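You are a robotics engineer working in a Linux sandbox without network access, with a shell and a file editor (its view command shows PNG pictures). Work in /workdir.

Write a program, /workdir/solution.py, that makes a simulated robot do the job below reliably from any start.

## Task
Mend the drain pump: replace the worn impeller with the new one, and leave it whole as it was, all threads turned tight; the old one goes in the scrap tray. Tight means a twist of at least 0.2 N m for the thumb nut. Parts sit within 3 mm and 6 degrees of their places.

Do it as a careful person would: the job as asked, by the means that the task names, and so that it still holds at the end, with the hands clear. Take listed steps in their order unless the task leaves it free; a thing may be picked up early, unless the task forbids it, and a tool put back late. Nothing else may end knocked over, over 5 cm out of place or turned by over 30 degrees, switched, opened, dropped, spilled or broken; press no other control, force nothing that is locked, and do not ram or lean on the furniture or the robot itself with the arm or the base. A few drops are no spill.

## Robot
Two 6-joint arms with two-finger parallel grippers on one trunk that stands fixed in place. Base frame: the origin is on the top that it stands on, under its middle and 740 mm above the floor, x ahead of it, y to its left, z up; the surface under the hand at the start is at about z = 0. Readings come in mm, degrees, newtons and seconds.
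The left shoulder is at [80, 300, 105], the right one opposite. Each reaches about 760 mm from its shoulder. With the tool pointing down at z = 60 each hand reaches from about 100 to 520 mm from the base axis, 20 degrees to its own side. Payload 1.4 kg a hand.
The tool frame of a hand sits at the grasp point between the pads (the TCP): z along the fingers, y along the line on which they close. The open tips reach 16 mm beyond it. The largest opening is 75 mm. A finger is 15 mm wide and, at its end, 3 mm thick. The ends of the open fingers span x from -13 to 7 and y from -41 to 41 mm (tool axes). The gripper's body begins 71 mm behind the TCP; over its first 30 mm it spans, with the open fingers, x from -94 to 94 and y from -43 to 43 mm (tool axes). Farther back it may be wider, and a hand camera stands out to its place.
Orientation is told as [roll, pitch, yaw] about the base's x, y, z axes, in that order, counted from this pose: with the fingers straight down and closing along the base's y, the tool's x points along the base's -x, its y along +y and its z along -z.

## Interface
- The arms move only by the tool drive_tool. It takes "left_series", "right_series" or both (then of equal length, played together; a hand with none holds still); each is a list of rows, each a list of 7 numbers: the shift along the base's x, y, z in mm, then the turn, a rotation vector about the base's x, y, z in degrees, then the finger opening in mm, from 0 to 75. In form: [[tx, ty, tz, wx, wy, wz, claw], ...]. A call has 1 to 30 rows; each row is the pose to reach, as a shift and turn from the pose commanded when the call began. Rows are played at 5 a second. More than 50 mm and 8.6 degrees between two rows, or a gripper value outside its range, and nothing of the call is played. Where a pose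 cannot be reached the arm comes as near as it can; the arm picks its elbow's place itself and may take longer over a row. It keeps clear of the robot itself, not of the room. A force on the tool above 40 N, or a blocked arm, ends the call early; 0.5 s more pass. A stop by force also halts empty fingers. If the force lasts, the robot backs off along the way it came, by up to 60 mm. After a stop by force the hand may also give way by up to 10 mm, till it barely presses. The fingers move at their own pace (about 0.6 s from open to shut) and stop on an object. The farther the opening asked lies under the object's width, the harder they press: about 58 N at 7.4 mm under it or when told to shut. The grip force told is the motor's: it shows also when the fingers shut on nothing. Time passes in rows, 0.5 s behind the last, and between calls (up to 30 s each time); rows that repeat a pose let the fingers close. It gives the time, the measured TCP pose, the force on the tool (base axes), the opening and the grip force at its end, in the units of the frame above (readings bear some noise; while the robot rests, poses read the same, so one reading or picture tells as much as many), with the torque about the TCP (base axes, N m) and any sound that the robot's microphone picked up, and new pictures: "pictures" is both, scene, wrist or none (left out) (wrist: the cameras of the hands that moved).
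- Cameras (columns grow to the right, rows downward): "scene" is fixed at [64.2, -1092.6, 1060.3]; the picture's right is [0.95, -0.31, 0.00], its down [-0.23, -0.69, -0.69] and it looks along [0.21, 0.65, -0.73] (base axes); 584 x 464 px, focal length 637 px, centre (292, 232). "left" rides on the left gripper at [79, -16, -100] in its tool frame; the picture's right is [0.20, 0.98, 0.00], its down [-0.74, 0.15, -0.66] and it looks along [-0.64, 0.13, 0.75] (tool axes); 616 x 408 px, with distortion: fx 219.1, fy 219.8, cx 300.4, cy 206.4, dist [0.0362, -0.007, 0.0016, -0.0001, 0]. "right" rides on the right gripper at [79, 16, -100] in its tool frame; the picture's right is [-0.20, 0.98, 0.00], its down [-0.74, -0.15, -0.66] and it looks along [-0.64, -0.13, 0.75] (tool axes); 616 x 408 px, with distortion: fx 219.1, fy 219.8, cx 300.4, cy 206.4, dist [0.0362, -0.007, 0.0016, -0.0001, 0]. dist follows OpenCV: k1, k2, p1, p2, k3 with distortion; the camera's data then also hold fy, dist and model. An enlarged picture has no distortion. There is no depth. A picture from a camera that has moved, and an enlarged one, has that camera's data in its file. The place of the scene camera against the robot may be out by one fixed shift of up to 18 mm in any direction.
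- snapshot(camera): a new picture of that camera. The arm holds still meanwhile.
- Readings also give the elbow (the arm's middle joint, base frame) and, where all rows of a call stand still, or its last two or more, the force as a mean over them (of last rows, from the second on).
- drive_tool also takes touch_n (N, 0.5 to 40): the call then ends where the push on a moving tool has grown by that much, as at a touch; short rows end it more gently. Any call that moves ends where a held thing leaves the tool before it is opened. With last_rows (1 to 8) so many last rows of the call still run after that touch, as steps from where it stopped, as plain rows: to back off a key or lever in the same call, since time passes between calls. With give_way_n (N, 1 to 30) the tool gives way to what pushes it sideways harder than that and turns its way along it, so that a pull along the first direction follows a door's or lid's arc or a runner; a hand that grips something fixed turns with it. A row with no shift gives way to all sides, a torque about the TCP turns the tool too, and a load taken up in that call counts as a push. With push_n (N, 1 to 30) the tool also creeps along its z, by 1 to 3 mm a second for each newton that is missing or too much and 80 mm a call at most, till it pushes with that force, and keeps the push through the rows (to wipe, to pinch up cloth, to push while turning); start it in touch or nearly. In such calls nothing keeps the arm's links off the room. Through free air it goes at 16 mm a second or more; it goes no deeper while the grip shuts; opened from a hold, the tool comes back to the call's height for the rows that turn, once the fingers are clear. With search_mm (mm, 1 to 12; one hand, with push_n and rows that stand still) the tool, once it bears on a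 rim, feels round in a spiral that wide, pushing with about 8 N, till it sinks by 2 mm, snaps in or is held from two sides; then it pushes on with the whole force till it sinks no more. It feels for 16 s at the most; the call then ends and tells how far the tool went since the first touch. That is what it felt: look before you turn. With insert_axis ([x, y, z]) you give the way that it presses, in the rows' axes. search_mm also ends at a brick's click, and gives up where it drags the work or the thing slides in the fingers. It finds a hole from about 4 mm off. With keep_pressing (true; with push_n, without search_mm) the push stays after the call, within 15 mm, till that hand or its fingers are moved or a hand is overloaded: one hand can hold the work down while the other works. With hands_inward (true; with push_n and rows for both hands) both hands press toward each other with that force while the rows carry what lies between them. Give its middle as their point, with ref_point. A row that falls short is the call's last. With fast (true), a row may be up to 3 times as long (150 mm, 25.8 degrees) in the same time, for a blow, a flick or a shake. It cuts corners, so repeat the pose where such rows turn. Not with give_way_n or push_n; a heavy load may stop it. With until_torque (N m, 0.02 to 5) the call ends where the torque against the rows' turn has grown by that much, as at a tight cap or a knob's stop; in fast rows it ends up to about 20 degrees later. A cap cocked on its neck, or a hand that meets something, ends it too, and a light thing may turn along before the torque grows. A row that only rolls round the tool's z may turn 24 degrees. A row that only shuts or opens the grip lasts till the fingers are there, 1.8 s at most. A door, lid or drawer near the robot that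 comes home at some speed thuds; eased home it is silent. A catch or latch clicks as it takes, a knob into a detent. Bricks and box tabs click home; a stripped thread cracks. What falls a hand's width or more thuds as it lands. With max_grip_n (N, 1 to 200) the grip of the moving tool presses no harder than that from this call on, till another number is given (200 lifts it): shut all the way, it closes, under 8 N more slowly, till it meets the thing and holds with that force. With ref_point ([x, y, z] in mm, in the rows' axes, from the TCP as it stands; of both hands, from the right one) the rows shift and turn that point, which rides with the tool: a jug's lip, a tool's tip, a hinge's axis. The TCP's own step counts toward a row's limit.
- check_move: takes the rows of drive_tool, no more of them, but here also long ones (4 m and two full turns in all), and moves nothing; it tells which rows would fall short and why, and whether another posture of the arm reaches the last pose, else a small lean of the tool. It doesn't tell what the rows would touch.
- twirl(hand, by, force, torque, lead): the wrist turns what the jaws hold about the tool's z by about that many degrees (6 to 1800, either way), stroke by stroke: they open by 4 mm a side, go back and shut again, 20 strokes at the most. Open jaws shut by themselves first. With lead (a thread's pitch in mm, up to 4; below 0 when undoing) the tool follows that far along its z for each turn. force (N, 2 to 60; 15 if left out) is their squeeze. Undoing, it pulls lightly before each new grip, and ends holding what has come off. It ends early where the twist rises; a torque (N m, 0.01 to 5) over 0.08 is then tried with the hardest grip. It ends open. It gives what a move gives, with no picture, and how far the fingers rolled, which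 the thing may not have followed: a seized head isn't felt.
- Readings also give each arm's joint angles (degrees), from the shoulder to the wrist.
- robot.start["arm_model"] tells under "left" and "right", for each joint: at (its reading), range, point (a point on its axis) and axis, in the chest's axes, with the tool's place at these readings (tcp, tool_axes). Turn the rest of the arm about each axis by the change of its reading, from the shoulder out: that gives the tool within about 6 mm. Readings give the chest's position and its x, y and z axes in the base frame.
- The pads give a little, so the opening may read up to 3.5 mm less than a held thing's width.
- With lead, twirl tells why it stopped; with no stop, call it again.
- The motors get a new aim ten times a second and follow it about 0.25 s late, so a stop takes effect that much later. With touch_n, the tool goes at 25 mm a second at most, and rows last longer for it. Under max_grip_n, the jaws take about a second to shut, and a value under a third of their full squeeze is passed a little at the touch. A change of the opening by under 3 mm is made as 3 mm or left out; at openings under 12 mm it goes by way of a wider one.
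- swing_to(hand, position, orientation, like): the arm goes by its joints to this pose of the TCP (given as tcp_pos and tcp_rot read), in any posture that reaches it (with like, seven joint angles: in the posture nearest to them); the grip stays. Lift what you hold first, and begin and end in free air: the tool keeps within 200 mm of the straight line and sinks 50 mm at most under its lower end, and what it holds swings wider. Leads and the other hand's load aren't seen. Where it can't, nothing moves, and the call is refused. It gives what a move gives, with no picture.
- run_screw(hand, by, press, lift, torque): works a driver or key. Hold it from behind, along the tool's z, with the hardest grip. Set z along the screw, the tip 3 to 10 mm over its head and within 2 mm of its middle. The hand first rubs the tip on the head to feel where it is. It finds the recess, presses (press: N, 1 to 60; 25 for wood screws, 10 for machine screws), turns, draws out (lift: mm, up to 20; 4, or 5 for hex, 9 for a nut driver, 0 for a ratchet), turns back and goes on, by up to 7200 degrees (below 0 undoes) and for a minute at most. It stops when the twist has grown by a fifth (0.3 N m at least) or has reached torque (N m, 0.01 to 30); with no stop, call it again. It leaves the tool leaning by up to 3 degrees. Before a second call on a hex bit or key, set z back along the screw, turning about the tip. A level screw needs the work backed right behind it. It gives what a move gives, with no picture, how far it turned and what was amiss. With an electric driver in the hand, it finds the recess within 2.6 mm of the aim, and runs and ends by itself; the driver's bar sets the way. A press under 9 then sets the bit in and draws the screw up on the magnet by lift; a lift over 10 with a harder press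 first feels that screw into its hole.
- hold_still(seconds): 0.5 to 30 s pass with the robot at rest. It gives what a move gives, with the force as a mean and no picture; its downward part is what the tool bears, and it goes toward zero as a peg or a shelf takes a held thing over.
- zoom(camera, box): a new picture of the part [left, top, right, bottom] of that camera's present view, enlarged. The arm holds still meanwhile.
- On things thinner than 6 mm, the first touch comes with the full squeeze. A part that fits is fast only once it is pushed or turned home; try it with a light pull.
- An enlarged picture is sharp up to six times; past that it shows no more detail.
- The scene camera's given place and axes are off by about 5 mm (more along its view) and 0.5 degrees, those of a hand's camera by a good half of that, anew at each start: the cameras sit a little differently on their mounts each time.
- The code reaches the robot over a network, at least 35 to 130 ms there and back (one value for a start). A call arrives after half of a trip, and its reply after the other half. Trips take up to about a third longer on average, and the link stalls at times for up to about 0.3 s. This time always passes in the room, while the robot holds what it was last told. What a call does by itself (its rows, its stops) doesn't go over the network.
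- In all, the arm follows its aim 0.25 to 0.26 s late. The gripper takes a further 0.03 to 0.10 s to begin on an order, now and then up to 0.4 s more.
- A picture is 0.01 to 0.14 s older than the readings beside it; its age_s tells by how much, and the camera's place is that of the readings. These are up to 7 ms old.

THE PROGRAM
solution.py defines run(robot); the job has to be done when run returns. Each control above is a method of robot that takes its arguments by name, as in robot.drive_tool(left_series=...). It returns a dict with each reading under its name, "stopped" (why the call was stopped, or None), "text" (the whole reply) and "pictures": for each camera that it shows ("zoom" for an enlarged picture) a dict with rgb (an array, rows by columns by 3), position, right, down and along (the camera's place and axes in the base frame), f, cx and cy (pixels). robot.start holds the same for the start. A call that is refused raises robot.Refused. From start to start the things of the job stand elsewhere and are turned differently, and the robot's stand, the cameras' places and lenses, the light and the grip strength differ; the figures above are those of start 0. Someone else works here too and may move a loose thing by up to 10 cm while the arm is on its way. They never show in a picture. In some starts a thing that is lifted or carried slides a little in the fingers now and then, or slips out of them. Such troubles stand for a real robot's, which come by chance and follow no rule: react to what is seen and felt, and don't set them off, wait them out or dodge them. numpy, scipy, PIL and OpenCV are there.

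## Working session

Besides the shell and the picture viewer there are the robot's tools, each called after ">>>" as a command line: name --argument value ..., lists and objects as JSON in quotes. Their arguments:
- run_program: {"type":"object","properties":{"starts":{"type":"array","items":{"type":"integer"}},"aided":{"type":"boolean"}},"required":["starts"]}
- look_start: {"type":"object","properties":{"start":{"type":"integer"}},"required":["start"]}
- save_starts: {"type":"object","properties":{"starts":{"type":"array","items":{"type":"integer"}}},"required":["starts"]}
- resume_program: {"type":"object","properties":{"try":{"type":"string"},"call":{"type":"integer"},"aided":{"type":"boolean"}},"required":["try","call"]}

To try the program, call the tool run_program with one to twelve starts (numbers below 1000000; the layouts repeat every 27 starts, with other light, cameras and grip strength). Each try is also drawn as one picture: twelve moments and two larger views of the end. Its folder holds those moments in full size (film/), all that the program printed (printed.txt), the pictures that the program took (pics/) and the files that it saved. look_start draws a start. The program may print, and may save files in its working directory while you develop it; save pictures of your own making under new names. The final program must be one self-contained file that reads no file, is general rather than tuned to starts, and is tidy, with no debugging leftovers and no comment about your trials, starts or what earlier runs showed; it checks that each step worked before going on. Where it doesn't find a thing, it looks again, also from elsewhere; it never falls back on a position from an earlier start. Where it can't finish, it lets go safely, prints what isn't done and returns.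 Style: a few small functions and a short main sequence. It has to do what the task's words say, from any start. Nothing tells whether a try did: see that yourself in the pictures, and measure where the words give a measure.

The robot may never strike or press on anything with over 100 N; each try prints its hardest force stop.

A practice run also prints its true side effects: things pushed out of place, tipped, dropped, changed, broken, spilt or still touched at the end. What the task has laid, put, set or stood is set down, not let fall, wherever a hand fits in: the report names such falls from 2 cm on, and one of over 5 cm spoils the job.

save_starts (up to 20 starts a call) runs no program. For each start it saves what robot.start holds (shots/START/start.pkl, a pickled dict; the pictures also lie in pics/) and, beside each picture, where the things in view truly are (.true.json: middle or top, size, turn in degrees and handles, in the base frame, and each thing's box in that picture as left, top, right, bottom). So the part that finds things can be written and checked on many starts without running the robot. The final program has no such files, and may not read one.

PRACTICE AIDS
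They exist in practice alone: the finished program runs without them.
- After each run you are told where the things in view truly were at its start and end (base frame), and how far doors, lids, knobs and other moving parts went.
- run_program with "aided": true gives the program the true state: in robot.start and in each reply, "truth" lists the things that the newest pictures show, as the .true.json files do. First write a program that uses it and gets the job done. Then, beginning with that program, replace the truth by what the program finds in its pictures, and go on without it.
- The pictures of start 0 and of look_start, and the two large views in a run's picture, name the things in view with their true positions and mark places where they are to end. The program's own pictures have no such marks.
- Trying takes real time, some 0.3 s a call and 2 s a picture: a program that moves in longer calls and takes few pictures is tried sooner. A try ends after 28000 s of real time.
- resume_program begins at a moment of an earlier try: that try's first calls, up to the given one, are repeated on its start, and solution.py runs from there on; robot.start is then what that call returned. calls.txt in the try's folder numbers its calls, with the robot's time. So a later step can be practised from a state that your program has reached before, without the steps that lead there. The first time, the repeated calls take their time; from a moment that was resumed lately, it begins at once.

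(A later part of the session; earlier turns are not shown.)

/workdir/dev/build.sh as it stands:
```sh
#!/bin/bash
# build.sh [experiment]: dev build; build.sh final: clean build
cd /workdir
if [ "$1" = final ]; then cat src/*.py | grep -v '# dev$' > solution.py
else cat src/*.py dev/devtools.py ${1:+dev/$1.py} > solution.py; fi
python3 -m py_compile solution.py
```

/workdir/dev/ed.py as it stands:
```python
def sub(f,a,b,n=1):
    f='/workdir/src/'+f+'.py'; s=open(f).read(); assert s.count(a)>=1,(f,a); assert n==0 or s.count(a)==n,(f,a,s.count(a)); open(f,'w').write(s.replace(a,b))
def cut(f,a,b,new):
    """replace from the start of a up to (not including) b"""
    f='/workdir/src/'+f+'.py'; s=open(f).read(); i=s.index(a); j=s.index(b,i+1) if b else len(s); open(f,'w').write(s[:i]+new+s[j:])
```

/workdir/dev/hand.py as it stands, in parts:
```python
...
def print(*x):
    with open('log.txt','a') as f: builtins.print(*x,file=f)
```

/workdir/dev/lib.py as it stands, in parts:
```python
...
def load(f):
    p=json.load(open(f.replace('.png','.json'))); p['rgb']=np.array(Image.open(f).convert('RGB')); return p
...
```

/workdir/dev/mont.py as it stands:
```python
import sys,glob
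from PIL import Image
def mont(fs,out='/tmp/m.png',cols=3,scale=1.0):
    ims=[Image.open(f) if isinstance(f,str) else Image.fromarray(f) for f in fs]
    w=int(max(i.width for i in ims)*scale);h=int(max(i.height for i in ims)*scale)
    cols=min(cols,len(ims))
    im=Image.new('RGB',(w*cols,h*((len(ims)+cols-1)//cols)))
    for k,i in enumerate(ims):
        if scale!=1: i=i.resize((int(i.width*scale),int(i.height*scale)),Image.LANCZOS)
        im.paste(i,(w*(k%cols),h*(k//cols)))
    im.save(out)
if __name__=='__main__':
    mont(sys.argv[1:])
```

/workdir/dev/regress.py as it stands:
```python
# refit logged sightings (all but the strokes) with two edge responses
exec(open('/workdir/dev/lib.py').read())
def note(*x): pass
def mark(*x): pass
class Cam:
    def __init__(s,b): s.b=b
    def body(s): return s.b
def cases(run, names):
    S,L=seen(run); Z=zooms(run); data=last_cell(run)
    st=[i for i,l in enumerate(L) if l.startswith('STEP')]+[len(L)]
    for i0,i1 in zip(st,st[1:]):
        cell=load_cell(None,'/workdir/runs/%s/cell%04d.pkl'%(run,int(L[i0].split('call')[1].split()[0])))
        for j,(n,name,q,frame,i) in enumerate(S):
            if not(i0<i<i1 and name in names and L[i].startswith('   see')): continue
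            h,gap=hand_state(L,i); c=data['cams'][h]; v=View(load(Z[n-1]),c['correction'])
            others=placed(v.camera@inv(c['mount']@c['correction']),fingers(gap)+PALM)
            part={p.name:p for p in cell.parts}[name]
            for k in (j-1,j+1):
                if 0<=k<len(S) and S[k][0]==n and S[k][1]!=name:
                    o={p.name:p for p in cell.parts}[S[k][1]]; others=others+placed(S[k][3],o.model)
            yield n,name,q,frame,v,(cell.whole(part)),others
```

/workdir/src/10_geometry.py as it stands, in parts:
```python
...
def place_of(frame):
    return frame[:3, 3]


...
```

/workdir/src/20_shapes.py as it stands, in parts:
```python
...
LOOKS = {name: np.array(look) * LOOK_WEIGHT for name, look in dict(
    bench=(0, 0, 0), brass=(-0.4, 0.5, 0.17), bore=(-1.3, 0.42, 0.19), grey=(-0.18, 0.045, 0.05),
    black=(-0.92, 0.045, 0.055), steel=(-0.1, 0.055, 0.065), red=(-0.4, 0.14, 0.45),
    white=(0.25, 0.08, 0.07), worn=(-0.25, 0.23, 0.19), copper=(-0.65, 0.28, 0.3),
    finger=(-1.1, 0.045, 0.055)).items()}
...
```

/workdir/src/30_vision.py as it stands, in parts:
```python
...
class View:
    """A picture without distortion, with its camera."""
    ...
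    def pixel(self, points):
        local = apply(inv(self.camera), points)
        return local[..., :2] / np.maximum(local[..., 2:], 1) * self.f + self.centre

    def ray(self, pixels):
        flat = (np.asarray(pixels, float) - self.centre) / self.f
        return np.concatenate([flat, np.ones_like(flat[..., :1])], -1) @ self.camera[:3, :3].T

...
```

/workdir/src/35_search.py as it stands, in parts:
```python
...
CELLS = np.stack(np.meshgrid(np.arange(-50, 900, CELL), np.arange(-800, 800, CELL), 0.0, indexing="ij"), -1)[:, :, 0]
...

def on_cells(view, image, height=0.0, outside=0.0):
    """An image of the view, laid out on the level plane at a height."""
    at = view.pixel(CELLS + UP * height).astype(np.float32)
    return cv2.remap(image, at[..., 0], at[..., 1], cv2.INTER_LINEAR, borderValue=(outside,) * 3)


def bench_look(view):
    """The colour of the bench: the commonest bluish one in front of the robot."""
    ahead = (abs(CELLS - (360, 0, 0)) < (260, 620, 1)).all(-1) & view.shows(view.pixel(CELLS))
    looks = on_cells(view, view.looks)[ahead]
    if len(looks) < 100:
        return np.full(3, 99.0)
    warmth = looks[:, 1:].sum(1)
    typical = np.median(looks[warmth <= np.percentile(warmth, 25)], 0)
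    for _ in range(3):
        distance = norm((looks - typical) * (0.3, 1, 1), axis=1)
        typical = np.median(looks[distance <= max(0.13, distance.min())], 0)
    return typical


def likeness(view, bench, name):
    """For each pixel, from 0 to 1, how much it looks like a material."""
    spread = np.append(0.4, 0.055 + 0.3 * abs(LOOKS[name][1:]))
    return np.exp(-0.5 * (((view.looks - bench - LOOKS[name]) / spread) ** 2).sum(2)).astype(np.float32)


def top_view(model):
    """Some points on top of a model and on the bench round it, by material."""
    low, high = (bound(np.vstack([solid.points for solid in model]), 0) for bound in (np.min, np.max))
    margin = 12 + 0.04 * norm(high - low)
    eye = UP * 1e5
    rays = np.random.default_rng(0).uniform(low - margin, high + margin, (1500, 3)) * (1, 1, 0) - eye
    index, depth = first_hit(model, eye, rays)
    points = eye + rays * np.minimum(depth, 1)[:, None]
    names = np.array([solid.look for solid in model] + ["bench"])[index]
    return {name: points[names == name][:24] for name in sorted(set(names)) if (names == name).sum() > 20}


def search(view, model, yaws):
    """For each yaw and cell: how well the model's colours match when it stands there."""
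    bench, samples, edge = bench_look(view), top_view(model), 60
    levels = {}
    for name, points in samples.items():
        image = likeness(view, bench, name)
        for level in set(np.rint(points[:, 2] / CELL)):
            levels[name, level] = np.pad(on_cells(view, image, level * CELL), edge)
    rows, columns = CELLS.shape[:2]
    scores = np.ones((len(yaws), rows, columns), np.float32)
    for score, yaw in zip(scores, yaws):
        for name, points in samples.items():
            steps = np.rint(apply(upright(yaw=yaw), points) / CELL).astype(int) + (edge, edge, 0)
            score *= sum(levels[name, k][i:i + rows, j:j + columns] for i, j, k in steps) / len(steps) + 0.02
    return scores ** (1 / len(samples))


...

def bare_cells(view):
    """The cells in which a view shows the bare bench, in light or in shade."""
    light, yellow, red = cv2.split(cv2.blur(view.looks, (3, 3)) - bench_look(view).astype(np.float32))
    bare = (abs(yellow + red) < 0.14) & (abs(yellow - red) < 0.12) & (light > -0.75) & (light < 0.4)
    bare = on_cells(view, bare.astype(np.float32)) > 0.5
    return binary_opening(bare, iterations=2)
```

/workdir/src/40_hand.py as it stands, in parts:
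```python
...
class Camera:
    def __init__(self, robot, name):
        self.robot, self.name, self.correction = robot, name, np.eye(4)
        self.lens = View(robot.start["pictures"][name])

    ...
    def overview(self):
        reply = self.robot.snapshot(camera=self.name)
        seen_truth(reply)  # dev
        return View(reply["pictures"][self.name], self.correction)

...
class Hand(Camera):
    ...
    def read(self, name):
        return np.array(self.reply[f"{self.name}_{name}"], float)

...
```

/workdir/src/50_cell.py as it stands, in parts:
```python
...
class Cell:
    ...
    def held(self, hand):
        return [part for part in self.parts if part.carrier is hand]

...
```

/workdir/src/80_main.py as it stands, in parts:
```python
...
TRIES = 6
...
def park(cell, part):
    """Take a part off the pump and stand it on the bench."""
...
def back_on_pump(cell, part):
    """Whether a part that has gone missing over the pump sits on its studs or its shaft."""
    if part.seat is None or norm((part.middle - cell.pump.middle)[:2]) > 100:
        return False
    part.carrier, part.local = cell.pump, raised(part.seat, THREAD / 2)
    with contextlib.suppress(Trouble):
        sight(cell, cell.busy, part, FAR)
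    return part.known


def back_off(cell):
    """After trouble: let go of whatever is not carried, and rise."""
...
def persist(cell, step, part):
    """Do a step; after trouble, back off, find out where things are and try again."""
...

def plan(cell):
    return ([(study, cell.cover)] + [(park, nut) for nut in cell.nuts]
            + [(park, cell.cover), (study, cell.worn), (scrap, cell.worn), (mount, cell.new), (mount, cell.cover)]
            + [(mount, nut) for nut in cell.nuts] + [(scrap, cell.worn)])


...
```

View /tmp/m.png

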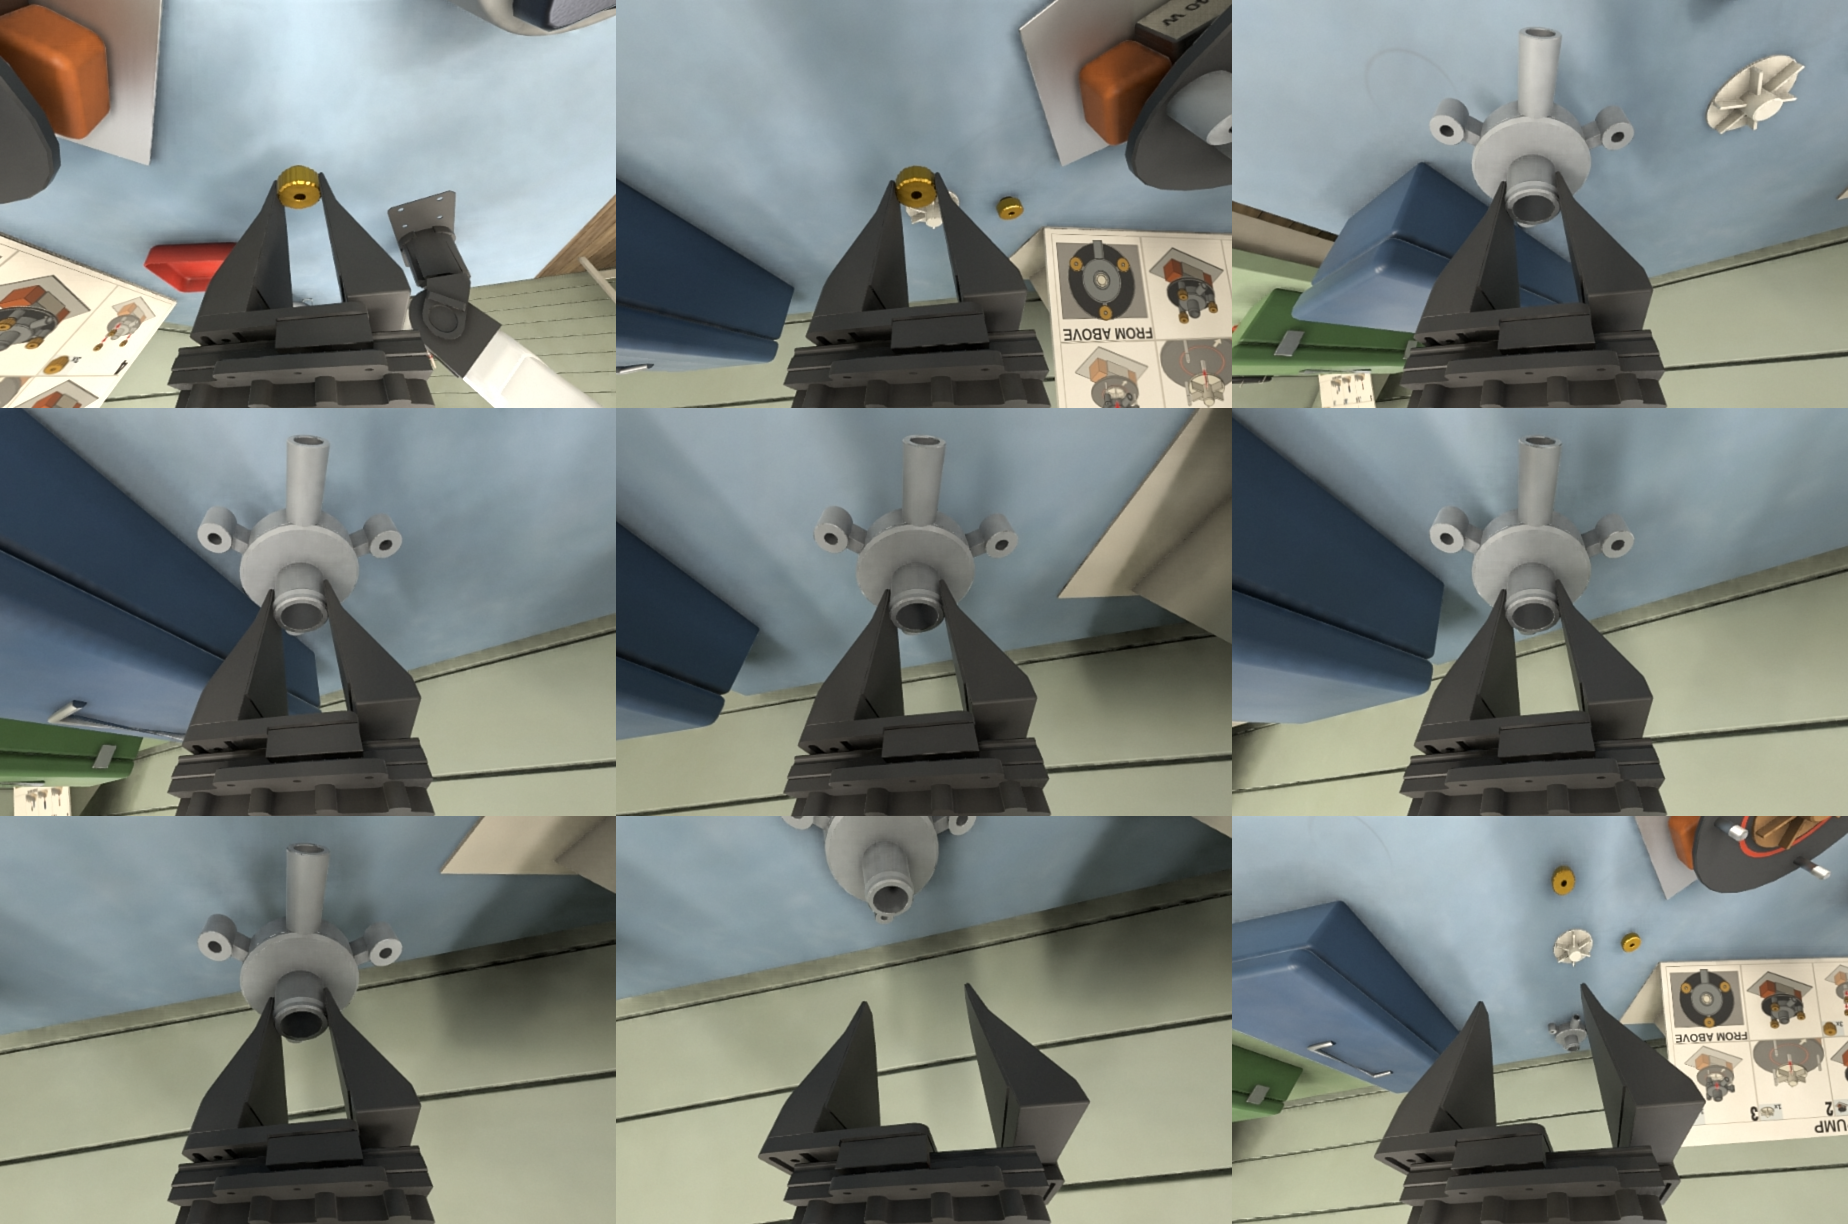

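```bash
cd /workdir && cat > /tmp/t.py <<'E'
exec(open('/workdir/dev/lib.py').read())
def bench_px(view):
    pixels = np.stack(np.meshgrid(*(np.arange(4, n - 4, 5) for n in view.size)), -1).reshape(-1, 2)
    rays, eye = view.ray(pixels), place_of(view.camera)
    ground = eye - rays * eye[2] / np.minimum(rays[:, 2:], -1e-6)
    looks = view.looks[pixels[:, 1], pixels[:, 0]][(abs(ground - (360, 0, 0)) < (400, 700, 1)).all(1)]
    if len(looks) < 100:
        return np.full(3, 99.0)
    warmth = looks[:, 1:].sum(1)
    typical = np.median(looks[warmth <= np.percentile(warmth, 35)], 0)
    for _ in range(3):
        distance = norm((looks - typical) * (0.3, 1, 1), axis=1)
        typical = np.median(looks[distance <= max(0.13, distance.min())], 0)
    return typical
for d in sorted(glob.glob('/workdir/runs/03[012]_*')):
    for cam in ('left','right','scene'):
        fs=sorted(glob.glob(d+'/pics/*_%s.png'%cam))
        A=[];B=[]
        for f in fs:
            v=View(load(f)); A.append(bench_look(v)); B.append(bench_px(v))
        A=np.array(A);B=np.array(B); m=np.median(B,0)
        dev=lambda X:norm((X-m)*(0.3,1,1),axis=1)
        with np.printoptions(precision=2): print(os.path.basename(d),cam,len(fs),m,'old %.2f new %.2f'%(dev(A).max(),dev(B).max()), os.path.basename(fs[dev(B).argmax()]) if dev(B).max()>.09 else '')
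E
python3 /tmp/t.py
```

```text
030_start0 left 3 [ 4.91 -0.08 -0.09] old 0.02 new 0.02 
030_start0 right 7 [ 4.91 -0.07 -0.08] old 0.04 new 0.03 
030_start0 scene 2 [ 5.06 -0.1  -0.15] old 0.01 new 0.00 
030_start13 left 3 [ 5.11 -0.07 -0.07] old 0.02 new 0.01 
030_start13 right 3 [ 4.86 -0.05 -0.05] old 0.02 new 0.03 
030_start13 scene 2 [ 4.9  -0.03 -0.06] old 0.01 new 0.00 
030_start19 left 6 [ 5.17 -0.04 -0.09] old 0.01 new 0.02 
030_start19 right 11 [ 5.12 -0.03 -0.13] old 0.04 new 0.02 
030_start19 scene 2 [ 5.13 -0.04 -0.12] old 0.01 new 0.01 
030_start5 left 3 [ 5.   -0.12 -0.22] old 0.05 new 0.05 
030_start5 right 7 [ 5.09 -0.08 -0.15] old 0.08 new 0.05 
030_start5 scene 2 [ 4.93 -0.07 -0.14] old 0.01 new 0.00 
031_start13 left 7 [ 5.04 -0.06 -0.07] old 0.05 new 0.03 
031_start13 right 28 [ 4.83 -0.05 -0.05] old 0.08 new 0.04 
031_start13 scene 8 [ 4.9  -0.03 -0.06] old 0.01 new 0.00 
031_start2 left 12 [ 5.17 -0.09 -0.07] old 0.03 new 0.02 
031_start2 right 7 [ 5.18 -0.08 -0.1 ] old 0.02 new 0.01 
031_start2 scene 5 [ 5.11 -0.05 -0.02] old 0.01 new 0.00 
031_start24 left 6 [ 5.19 -0.04 -0.09] old 0.03 new 0.05 
031_start24 right 11 [ 5.08 -0.02 -0.06] old 0.05 new 0.04 
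031_start24 scene 8 [ 5.16 -0.01 -0.04] old 0.02 new 0.01 
031_start32 left 3 [ 5.08 -0.06 -0.1 ] old 0.02 new 0.02 
031_start32 right 9 [ 5.12 -0.07 -0.09] old 0.04 new 0.05 
031_start32 scene 4 [ 5.17 -0.04 -0.08] old 0.01 new 0.01 
032_start0 left 3 [ 4.91 -0.08 -0.09] old 0.02 new 0.02 
032_start0 right 10 [ 4.89 -0.07 -0.08] old 0.05 new 0.04 
032_start0 scene 2 [ 5.06 -0.1  -0.15] old 0.01 new 0.00 
032_start10 left 8 [ 4.95 -0.01 -0.08] old 0.06 new 0.04 
032_start10 right 3 [ 4.8  -0.02 -0.07] old 0.01 new 0.01 
032_start10 scene 2 [ 4.97 -0.04 -0.09] old 0.01 new 0.01 
032_start13 left 7 [ 4.99 -0.06 -0.07] old 0.04 new 0.04 
032_start13 right 4 [ 4.8  -0.05 -0.05] old 0.04 new 0.01 
032_start13 scene 2 [ 4.9  -0.03 -0.06] old 0.01 new 0.00 
032_start16 left 5 [ 5.2  -0.06 -0.1 ] old 0.04 new 0.02 
032_start16 right 8 [ 5.06 -0.09 -0.16] old 0.02 new 0.04 
032_start16 scene 2 [ 5.03 -0.12 -0.2 ] old 0.02 new 0.01 
032_start17 left 17 [ 5.11 -0.05 -0.11] old 142.92 new 142.92 355_left.png
032_start17 right 22 [ 5.18 -0.09 -0.13] old 142.96 new 142.96 385_right.png
032_start17 scene 6 [ 5.09 -0.07 -0.16] old 0.01 new 0.01 
032_start21 left 7 [ 5.15 -0.04 -0.07] old 0.04 new 0.04 
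032_start21 right 3 [ 5.22 -0.09 -0.12] old 0.01 new 0.01 
032_start21 scene 2 [ 5.34 -0.06 -0.12] old 0.01 new 0.01 
032_start23 left 20 [ 5.18 -0.12 -0.13] old 142.98 new 142.98 395_left.png
032_start23 right 25 [ 4.97 -0.12 -0.12] old 142.98 new 142.98 426_right.png
032_start23 scene 7 [ 5.05 -0.1  -0.12] old 0.01 new 0.01 
032_start24 left 6 [ 5.18 -0.04 -0.09] old 0.04 new 0.03 
032_start24 right 4 [ 5.08 -0.02 -0.06] old 0.04 new 0.04 
032_start24 scene 2 [ 5.15 -0.01 -0.04] old 0.02 new 0.00 
032_start26 left 3 [ 5.22 -0.08 -0.16] old 0.03 new 0.02 
032_start26 right 14 [ 5.11 -0.05 -0.12] old 142.93 new 0.38 271_right.png
032_start26 scene 2 [ 5.01 -0.07 -0.15] old 0.04 new 0.03 
032_start6 left 3 [ 4.85 -0.1  -0.11] old 0.02 new 0.01 
032_start6 right 10 [ 4.95 -0.05 -0.09] old 0.04 new 0.03 
032_start6 scene 2 [ 4.96 -0.09 -0.1 ] old 0.01 new 0.00 
032_start8 left 3 [ 4.98 -0.15 -0.15] old 0.03 new 0.03 
032_start8 right 11 [ 4.95 -0.14 -0.12] old 0.06 new 0.03 
032_start8 scene 2 [ 4.93 -0.14 -0.14] old 0.02 new 0.01 
032_start9 left 9 [ 4.97 -0.07 -0.1 ] old 0.05 new 0.03 
032_start9 right 17 [ 5.09 -0.06 -0.08] old 0.39 new 0.04 
032_start9 scene 3 [ 4.83 -0.07 -0.12] old 0.02 new 0.04 
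```

```bash
cd /workdir && cat > /tmp/t.py <<'E'
exec(open('/workdir/dev/lib.py').read())
def bench_px(view, typical=None):
    pixels = np.stack(np.meshgrid(*(np.arange(4, n - 4, 5) for n in view.size)), -1).reshape(-1, 2)
    rays, eye = view.ray(pixels), place_of(view.camera)
    ground = eye - rays * eye[2] / np.minimum(rays[:, 2:], -1e-6)
    looks = view.looks[pixels[:, 1], pixels[:, 0]][(abs(ground - (360, 0, 0)) < (400, 700, 1)).all(1)]
    warmth = looks[:, 1:].sum(1)
    typical = np.median(looks[warmth <= np.percentile(warmth, 25)], 0)
    for _ in range(3):
        distance = norm((looks - typical) * (0.3, 1, 1), axis=1)
        typical = np.median(looks[distance <= max(0.13, distance.min())], 0)
    return typical, (distance<.13).mean()
np.set_printoptions(precision=2)
for s in range(40):
    st=pickle.load(open('/workdir/shots/%d/start.pkl'%s,'rb'))
    print(s,*['%s %.2f'%bench_px(View(st['pictures'][c])) for c in ('left','right','scene')])
E
python3 /tmp/t.py
```

```text
0 [ 4.84 -0.08 -0.09] 0.43 [ 4.8  -0.06 -0.09] 0.64 [ 5.06 -0.1  -0.14] 0.52
1 [ 4.8  -0.03 -0.11] 0.33 [ 4.91 -0.05 -0.14] 0.65 [ 4.83 -0.05 -0.11] 0.51
2 [ 5.11 -0.08 -0.07] 0.54 [ 5.15 -0.08 -0.1 ] 0.67 [ 5.11 -0.05 -0.02] 0.60
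3 [ 5.06 -0.05 -0.14] 0.35 [ 5.14 -0.04 -0.15] 0.71 [ 5.23 -0.04 -0.14] 0.63
4 [ 4.94 -0.08 -0.12] 0.57 [ 4.94 -0.08 -0.11] 0.67 [ 5.11 -0.07 -0.13] 0.60
5 [ 4.85 -0.11 -0.21] 0.37 [ 5.19 -0.09 -0.15] 0.74 [ 4.92 -0.07 -0.14] 0.72
6 [ 4.85 -0.09 -0.11] 0.32 [ 4.95 -0.05 -0.09] 0.73 [ 4.96 -0.09 -0.1 ] 0.72
7 [ 4.93 -0.06 -0.12] 0.35 [ 4.99 -0.06 -0.07] 0.80 [ 5.03 -0.08 -0.13] 0.63
8 [ 4.9  -0.14 -0.15] 0.30 [ 4.98 -0.14 -0.12] 0.60 [ 4.97 -0.14 -0.14] 0.56
9 [ 4.9  -0.05 -0.1 ] 0.46 [ 5.1  -0.06 -0.08] 0.60 [ 4.95 -0.07 -0.11] 0.55
10 [ 5.03 -0.01 -0.08] 0.32 [ 4.78 -0.02 -0.08] 0.64 [ 4.94 -0.04 -0.09] 0.52
11 [ 4.97 -0.06 -0.12] 0.34 [ 5.09 -0.07 -0.13] 0.56 [ 5.02 -0.05 -0.1 ] 0.62
12 [ 5.04 -0.03 -0.09] 0.62 [ 4.84 -0.05 -0.1 ] 0.59 [ 4.93 -0.02 -0.09] 0.54
13 [ 5.12 -0.06 -0.07] 0.65 [ 4.77 -0.05 -0.06] 0.54 [ 4.89 -0.03 -0.06] 0.51
14 [ 4.85 -0.07 -0.16] 0.29 [ 5.14 -0.07 -0.15] 0.71 [ 5.05 -0.1  -0.12] 0.61
15 [ 4.88 -0.03 -0.11] 0.39 [ 5.08 -0.07 -0.11] 0.51 [ 5.05 -0.03 -0.06] 0.53
16 [ 5.22 -0.06 -0.09] 0.32 [ 5.03 -0.09 -0.17] 0.56 [ 5.06 -0.12 -0.2 ] 0.47
17 [ 4.92 -0.03 -0.09] 0.38 [ 5.11 -0.09 -0.14] 0.39 [ 5.12 -0.07 -0.16] 0.50
18 [ 4.84 -0.12 -0.2 ] 0.44 [ 5.09 -0.05 -0.1 ] 0.65 [ 5.08 -0.02 -0.04] 0.47
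19 [ 5.16 -0.04 -0.09] 0.56 [ 5.06 -0.03 -0.13] 0.22 [ 5.11 -0.04 -0.12] 0.57
20 [ 4.76 -0.07 -0.09] 0.39 [ 4.69 -0.09 -0.1 ] 0.49 [ 4.95 -0.11 -0.17] 0.49
21 [ 5.1  -0.06 -0.06] 0.22 [ 5.22 -0.09 -0.13] 0.62 [ 5.32 -0.06 -0.12] 0.53
22 [ 5.06 -0.02 -0.08] 0.34 [ 5.04 -0.02 -0.11] 0.37 [ 5.08 -0.03 -0.12] 0.63
23 [ 5.17 -0.12 -0.12] 0.73 [ 4.95 -0.12 -0.12] 0.22 [ 5.01 -0.1  -0.12] 0.47
24 [ 5.18 -0.05 -0.09] 0.60 [ 5.05 -0.02 -0.06] 0.40 [ 5.13 -0.01 -0.05] 0.50
25 [ 4.96 -0.03 -0.1 ] 0.35 [ 5.17 -0.05 -0.1 ] 0.71 [ 4.99 -0.01 -0.04] 0.63
26 [ 5.17 -0.07 -0.16] 0.41 [ 5.22 -0.05 -0.12] 0.61 [ 5.13 -0.06 -0.14] 0.46
27 [ 4.97 -0.05 -0.08] 0.43 [ 4.84 -0.07 -0.09] 0.64 [ 4.94 -0.08 -0.13] 0.53
28 [ 5.05 -0.06 -0.12] 0.32 [ 5.01 -0.06 -0.12] 0.67 [ 5.02 -0.09 -0.15] 0.58
29 [ 5.06 -0.07 -0.09] 0.54 [ 5.16 -0.1  -0.12] 0.66 [ 5.06 -0.08 -0.13] 0.58
30 [ 4.93 -0.07 -0.13] 0.35 [ 5.07 -0.1  -0.1 ] 0.73 [ 4.8  -0.1  -0.16] 0.67
31 [ 4.8  -0.01 -0.07] 0.55 [ 4.87 -0.04 -0.06] 0.67 [ 4.95 -0.05 -0.05] 0.55
32 [ 5.04 -0.06 -0.09] 0.34 [ 5.13 -0.08 -0.09] 0.76 [ 5.17 -0.04 -0.08] 0.65
33 [ 5.   -0.03 -0.08] 0.33 [ 5.13 -0.01 -0.1 ] 0.73 [ 5.03  0.   -0.08] 0.74
34 [ 4.86 -0.   -0.03] 0.34 [ 4.83 -0.05 -0.09] 0.80 [ 4.81 -0.04 -0.07] 0.71
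35 [ 4.72 -0.01 -0.06] 0.32 [ 4.96 -0.06 -0.12] 0.61 [ 4.96 -0.02 -0.09] 0.71
36 [ 4.99 -0.1  -0.13] 0.47 [ 4.93 -0.1  -0.09] 0.57 [ 4.89 -0.09 -0.13] 0.52
37 [ 5.04 -0.06 -0.13] 0.34 [ 5.18 -0.08 -0.17] 0.63 [ 5.11 -0.07 -0.15] 0.47
38 [ 4.9  -0.02 -0.09] 0.34 [ 4.97 -0.   -0.07] 0.53 [ 5.12 -0.02 -0.07] 0.59
39 [ 4.84 -0.06 -0.12] 0.63 [ 4.95 -0.09 -0.13] 0.58 [ 5.02 -0.07 -0.11] 0.53
```

```bash
cd /workdir && cat > /tmp/p3.py <<'E'
exec(open('/workdir/dev/ed.py').read())
cut('35_search','def bench_look(view):','def top_view(','''class Overview(View):
    """A wide picture, with the bench's looks in it: those near the `usual` ones, or else the bluest."""

    def __init__(self, picture, correction=np.eye(4), usual=None):
        super().__init__(picture, correction)
        rays, eye = self.ray(np.mgrid[:self.size[0]:5, :self.size[1]:5].T), place_of(self.camera)
        ground = eye - rays * eye[2] / np.minimum(rays[..., 2:], -1e-6)
        looks = self.looks[::5, ::5][(abs(ground - (360, 0, 0)) < (400, 700, 1)).all(-1)]
        warmth = looks[:, 1:].sum(1)
        self.bench = np.median(looks[warmth <= np.percentile(warmth, 20)], 0) if usual is None else usual
        for _ in range(3):
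            alike = looks[norm((looks - self.bench) * (0.3, 1, 1), axis=1) < 0.13]
            self.bench = np.median(np.vstack([alike, self.bench]), 0)

    def likeness(self, name):
        """For each pixel, from 0 to 1, how much it looks like a material."""
        spread = np.append(0.4, 0.055 + 0.3 * abs(LOOKS[name][1:]))
        return np.exp(-0.5 * (((self.looks - self.bench - LOOKS[name]) / spread) ** 2).sum(2)).astype(np.float32)

    def bare_cells(self):
        """The cells in which the bare bench shows, in light or in shade."""
        light, yellow, red = cv2.split(cv2.blur(self.looks, (3, 3)) - self.bench.astype(np.float32))
        bare = (abs(yellow + red) < 0.14) & (abs(yellow - red) < 0.12) & (light > -0.75) & (light < 0.4)
        return binary_opening(on_cells(self, bare.astype(np.float32)) > 0.5, iterations=2)


''')
cut('35_search','\n\ndef bare_cells(view):',None,'\n\n')
sub('35_search','bench, samples, edge = bench_look(view), top_view(model), 60\n    levels = {}\n','samples, edge, levels = top_view(model), 60, {}\n')
sub('35_search','likeness(view, bench, name)','view.likeness(name)')
sub('35_search','def on_cells(view, image, height=0.0, outside=0.0):','def on_cells(view, image, height=0.0):')
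sub('35_search',', cv2.INTER_LINEAR, borderValue=(outside,) * 3)',', cv2.INTER_LINEAR)')
sub('40_hand','self.lens = View(robot.start["pictures"][name])','self.lens = Overview(robot.start["pictures"][name])')
sub('40_hand','return View(reply["pictures"][self.name], self.correction)','return Overview(reply["pictures"][self.name], self.correction, self.lens.bench)')
sub('50_cell','bare_cells(view)','view.bare_cells()')
sub('60_carry','bare_cells(view)','view.bare_cells()')
E
python3 /tmp/p3.py; tail -12 src/35_search.py; cat > /tmp/t.py <<'E'
exec(open('/workdir/dev/lib.py').read())
np.set_printoptions(precision=2)
for d in sorted(glob.glob('/workdir/runs/03[012]_*')):
    out=[]
    for cam in ('left','right','scene'):
        fs=sorted(glob.glob(d+'/pics/*_%s.png'%cam)); u=Overview(load(fs[0])).bench
        B=np.array([Overview(load(f),usual=u).bench for f in fs])
        out.append(norm((B-np.median(B,0))*(0.3,1,1),axis=1).max())
    print(os.path.basename(d),np.array(out),end='; ')
d='/workdir/runs/032_start26/pics/'; u=Overview(load(d+'000_right.png')).bench; ims=[]
for n in ('032','037','267','271','275','280'):
    v=Overview(load(d+n+'_right.png'),usual=u); im=v.rgb.copy()
    for p in v.pixel(CELLS[v.bare_cells()]): cv2.circle(im,(int(p[0]),int(p[1])),1,(255,0,255),-1)
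    ims.append(im)
mont(ims,cols=3)
E
python3 /tmp/t.py
```

```text
def candidates(view, model, yaws, allowed):
    """The likeliest places of a model on the bench."""
    best = search(view, model, yaws).max(0) * allowed
    for _ in range(3):
        cell = np.unravel_index(best.argmax(), best.shape)
        if best[cell] > 0.3:
            note("   candidate", CELLS[cell], best[cell])  # dev
            yield CELLS[cell]
        best[distances(CELLS[cell]) < 60] = 0


030_start0 [0.02 0.03 0.  ]; 030_start13 [0.01 0.03 0.  ]; 030_start19 [0.02 0.02 0.01]; 030_start5 [0.05 0.05 0.  ]; 031_start13 [0.03 0.04 0.  ]; 031_start2 [0.02 0.01 0.  ]; 031_start24 [0.05 0.04 0.01]; 031_start32 [0.02 0.05 0.01]; 032_start0 [0.02 0.04 0.  ]; 032_start10 [0.04 0.01 0.01]; 032_start13 [0.04 0.01 0.  ]; 032_start16 [0.02 0.04 0.01]; 032_start17 [0.06 0.05 0.01]; 032_start21 [0.04 0.01 0.01]; 032_start23 [0.04 0.03 0.01]; 032_start24 [0.03 0.04 0.  ]; 032_start26 [0.02 0.08 0.03]; 032_start6 [0.01 0.04 0.  ]; 032_start8 [0.03 0.03 0.01]; 032_start9 [0.03 0.05 0.03]; 
```

View /tmp/m.png

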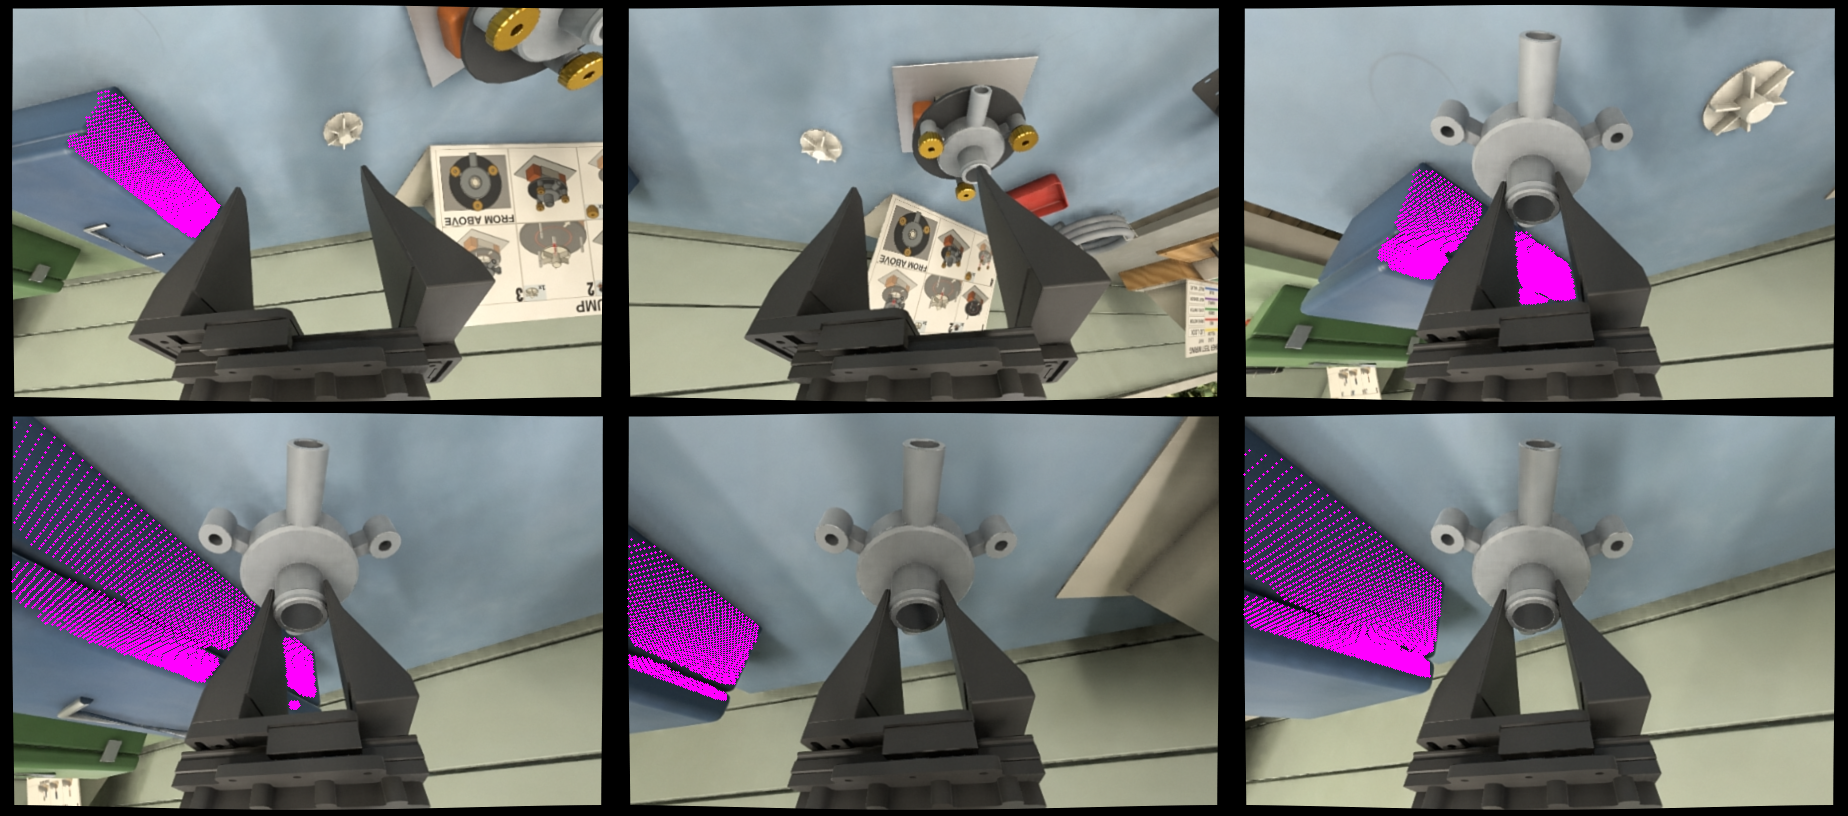

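```bash
cd /workdir && cat > /tmp/p3.py <<'E'
exec(open('/workdir/dev/ed.py').read())
cut('35_search','class Overview(View):','    def likeness(','''class Overview(View):
    """A wide picture, with the looks that the light blue-grey bench has in it."""

    def __init__(self, picture, correction):
        super().__init__(picture, correction)
        rays, eye = self.ray(np.mgrid[:self.size[0]:5, :self.size[1]:5].T), place_of(self.camera)
        ground = eye - rays * eye[2] / np.minimum(rays[..., 2:], -1e-6)
        looks = self.looks[::5, ::5][(abs(ground - (360, 0, 0)) < (400, 700, 1)).all(-1)]
        self.bench = np.array([5.0, -0.06, -0.11])
        for spread in (0.22, 0.17, 0.13, 0.13):
            alike = looks[norm((looks - self.bench) * (0.3, 1, 1), axis=1) < spread]
            self.bench = np.median(np.vstack([alike, self.bench]), 0)

''')
sub('40_hand','self.lens = Overview(robot.start["pictures"][name])','self.lens = View(robot.start["pictures"][name])')
sub('40_hand',', self.correction, self.lens.bench)',', self.correction)')
E
python3 /tmp/p3.py; cat > /tmp/t.py <<'E'
exec(open('/workdir/dev/lib.py').read())
np.set_printoptions(precision=2)
I=np.eye(4)
for d in sorted(glob.glob('/workdir/runs/03[012]_*')):
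    out=[]
    for cam in ('left','right','scene'):
        fs=sorted(glob.glob(d+'/pics/*_%s.png'%cam))
        B=np.array([Overview(load(f),I).bench for f in fs])
        e=norm((B-np.median(B,0))*(0.3,1,1),axis=1); out.append(e.max())
        if e.max()>.08: print(fs[e.argmax()],B[e.argmax()],np.median(B,0))
    print(os.path.basename(d),np.array(out),end='; ')
for s in range(40):
    st=pickle.load(open('/workdir/shots/%d/start.pkl'%s,'rb'))
    print(s,*['%s'%Overview(st['pictures'][c],I).bench for c in ('left','right','scene')])
d='/workdir/runs/032_start26/pics/'; ims=[]
for n in ('032','037','267','271','275','280'):
    v=Overview(load(d+n+'_right.png'),I); im=v.rgb.copy()
    for p in v.pixel(CELLS[v.bare_cells()]): cv2.circle(im,(int(p[0]),int(p[1])),1,(255,0,255),-1)
    ims.append(im)
mont(ims,cols=3)
E
python3 /tmp/t.py
```

```text
030_start0 [0.02 0.03 0.  ]; 030_start13 [0.01 0.03 0.  ]; 030_start19 [0.02 0.02 0.01]; 030_start5 [0.05 0.05 0.  ]; 031_start13 [0.03 0.04 0.  ]; 031_start2 [0.02 0.01 0.  ]; 031_start24 [0.05 0.04 0.02]; 031_start32 [0.02 0.05 0.01]; 032_start0 [0.02 0.04 0.  ]; 032_start10 [0.04 0.01 0.01]; 032_start13 [0.04 0.01 0.  ]; 032_start16 [0.02 0.04 0.01]; 032_start17 [0.06 0.07 0.01]; 032_start21 [0.04 0.01 0.01]; 032_start23 [0.08 0.06 0.01]; 032_start24 [0.03 0.04 0.01]; 032_start26 [0.02 0.06 0.03]; 032_start6 [0.01 0.04 0.  ]; 032_start8 [0.03 0.03 0.01]; 032_start9 [0.03 0.04 0.03]; 0 [ 4.84 -0.08 -0.09] [ 4.8  -0.06 -0.09] [ 5.06 -0.1  -0.14]
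1 [ 4.8  -0.03 -0.11] [ 4.91 -0.05 -0.14] [ 4.83 -0.05 -0.11]
2 [ 5.11 -0.08 -0.07] [ 5.15 -0.08 -0.1 ] [ 5.11 -0.05 -0.02]
3 [ 5.06 -0.05 -0.14] [ 5.14 -0.04 -0.15] [ 5.23 -0.04 -0.14]
4 [ 4.94 -0.08 -0.12] [ 4.95 -0.08 -0.11] [ 5.11 -0.07 -0.13]
5 [ 4.85 -0.11 -0.21] [ 5.19 -0.09 -0.15] [ 4.92 -0.07 -0.14]
6 [ 4.85 -0.09 -0.11] [ 4.95 -0.05 -0.09] [ 4.96 -0.09 -0.1 ]
7 [ 4.93 -0.06 -0.12] [ 4.98 -0.06 -0.07] [ 5.03 -0.08 -0.13]
8 [ 4.9  -0.14 -0.15] [ 4.98 -0.14 -0.12] [ 4.97 -0.14 -0.14]
9 [ 4.89 -0.05 -0.1 ] [ 5.1  -0.06 -0.08] [ 4.95 -0.07 -0.11]
10 [ 5.03 -0.01 -0.08] [ 4.78 -0.02 -0.08] [ 4.94 -0.04 -0.09]
11 [ 4.97 -0.06 -0.12] [ 5.09 -0.07 -0.13] [ 5.03 -0.05 -0.1 ]
12 [ 5.04 -0.03 -0.09] [ 4.84 -0.05 -0.1 ] [ 4.93 -0.02 -0.09]
13 [ 5.12 -0.06 -0.07] [ 4.77 -0.05 -0.06] [ 4.89 -0.03 -0.06]
14 [ 4.85 -0.07 -0.16] [ 5.14 -0.07 -0.15] [ 5.05 -0.1  -0.12]
15 [ 4.88 -0.03 -0.11] [ 5.08 -0.07 -0.11] [ 5.05 -0.03 -0.06]
16 [ 5.22 -0.06 -0.09] [ 5.03 -0.09 -0.17] [ 5.06 -0.12 -0.2 ]
17 [ 4.92 -0.03 -0.09] [ 5.11 -0.09 -0.14] [ 5.12 -0.07 -0.16]
18 [ 4.84 -0.12 -0.2 ] [ 5.09 -0.05 -0.1 ] [ 5.08 -0.02 -0.04]
19 [ 5.16 -0.04 -0.09] [ 5.06 -0.03 -0.13] [ 5.11 -0.04 -0.12]
20 [ 4.76 -0.07 -0.09] [ 4.69 -0.09 -0.1 ] [ 4.95 -0.11 -0.17]
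21 [ 5.1  -0.06 -0.06] [ 5.22 -0.09 -0.13] [ 5.32 -0.06 -0.12]
22 [ 5.06 -0.02 -0.08] [ 5.04 -0.02 -0.11] [ 5.08 -0.03 -0.12]
23 [ 5.17 -0.12 -0.12] [ 4.95 -0.12 -0.12] [ 5.02 -0.1  -0.12]
24 [ 5.18 -0.05 -0.09] [ 5.05 -0.02 -0.06] [ 5.14 -0.01 -0.04]
25 [ 4.96 -0.03 -0.1 ] [ 5.17 -0.05 -0.1 ] [ 4.99 -0.01 -0.04]
26 [ 5.17 -0.07 -0.16] [ 5.22 -0.05 -0.12] [ 5.13 -0.06 -0.14]
27 [ 4.98 -0.05 -0.08] [ 4.84 -0.07 -0.09] [ 4.94 -0.08 -0.13]
28 [ 5.04 -0.06 -0.12] [ 5.01 -0.06 -0.12] [ 5.02 -0.09 -0.15]
29 [ 5.06 -0.07 -0.09] [ 5.16 -0.1  -0.12] [ 5.06 -0.08 -0.13]
30 [ 4.93 -0.07 -0.13] [ 5.07 -0.1  -0.1 ] [ 4.8  -0.1  -0.16]
31 [ 4.8  -0.01 -0.07] [ 4.87 -0.04 -0.06] [ 4.94 -0.05 -0.05]
32 [ 5.04 -0.06 -0.09] [ 5.13 -0.08 -0.09] [ 5.17 -0.04 -0.08]
33 [ 5.   -0.03 -0.08] [ 5.13 -0.01 -0.1 ] [ 5.03  0.   -0.08]
34 [ 4.86 -0.   -0.03] [ 4.83 -0.05 -0.09] [ 4.81 -0.04 -0.07]
35 [ 4.71 -0.01 -0.06] [ 4.96 -0.06 -0.12] [ 4.96 -0.02 -0.09]
36 [ 4.99 -0.1  -0.13] [ 4.93 -0.1  -0.09] [ 4.89 -0.09 -0.13]
37 [ 5.04 -0.06 -0.13] [ 5.18 -0.08 -0.17] [ 5.11 -0.07 -0.15]
38 [ 4.9  -0.02 -0.09] [ 4.97 -0.   -0.07] [ 5.12 -0.02 -0.07]
39 [ 4.84 -0.06 -0.12] [ 4.95 -0.09 -0.13] [ 5.02 -0.07 -0.11]
```

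View /tmp/m.png

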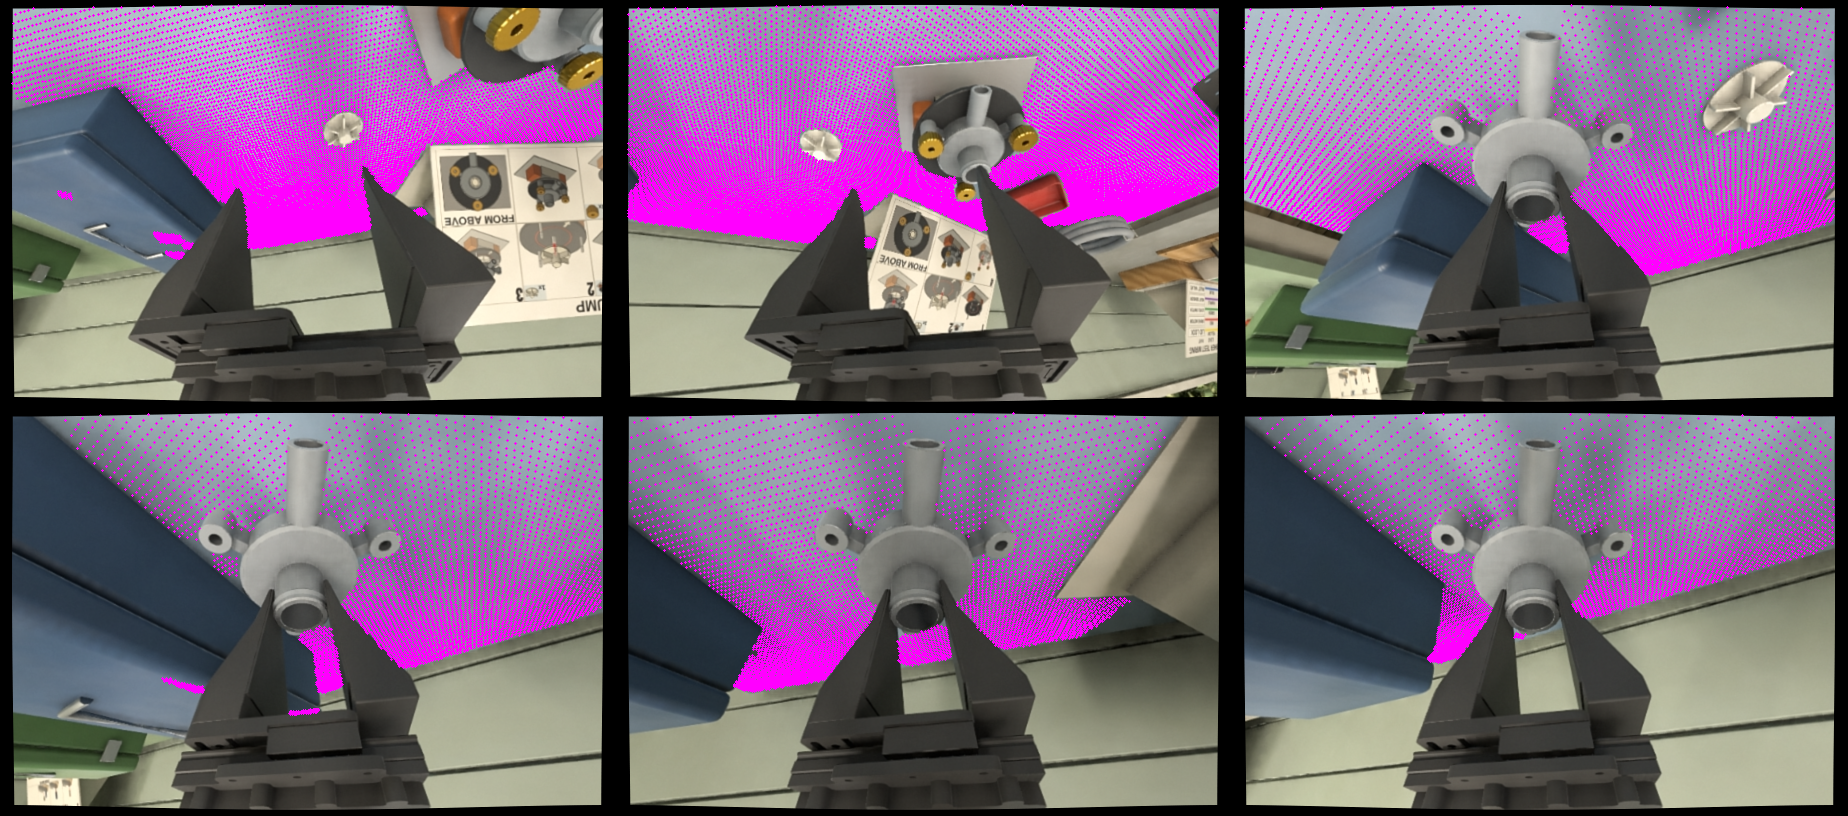

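```bash
cd /workdir && cat > /tmp/p4.py <<'E'
exec(open('/workdir/dev/ed.py').read())
sub('80_main','''        with contextlib.suppress(Trouble):
            back_off(cell)
            for part in cell.held(cell.busy):
                persist(cell, park, part)
''','''        empty_hand(cell)
''')
sub('80_main','''def plan(cell):''','''def empty_hand(cell):
    """After giving up: stand whatever is still carried on the bench."""
    for _ in range(TRIES):
        with contextlib.suppress(Trouble):
            back_off(cell)
            for part in cell.held(cell.busy):
                park(cell, part)
            return


def plan(cell):''')
E
python3 /tmp/p4.py; dev/build.sh
```

```text
(no output)
```

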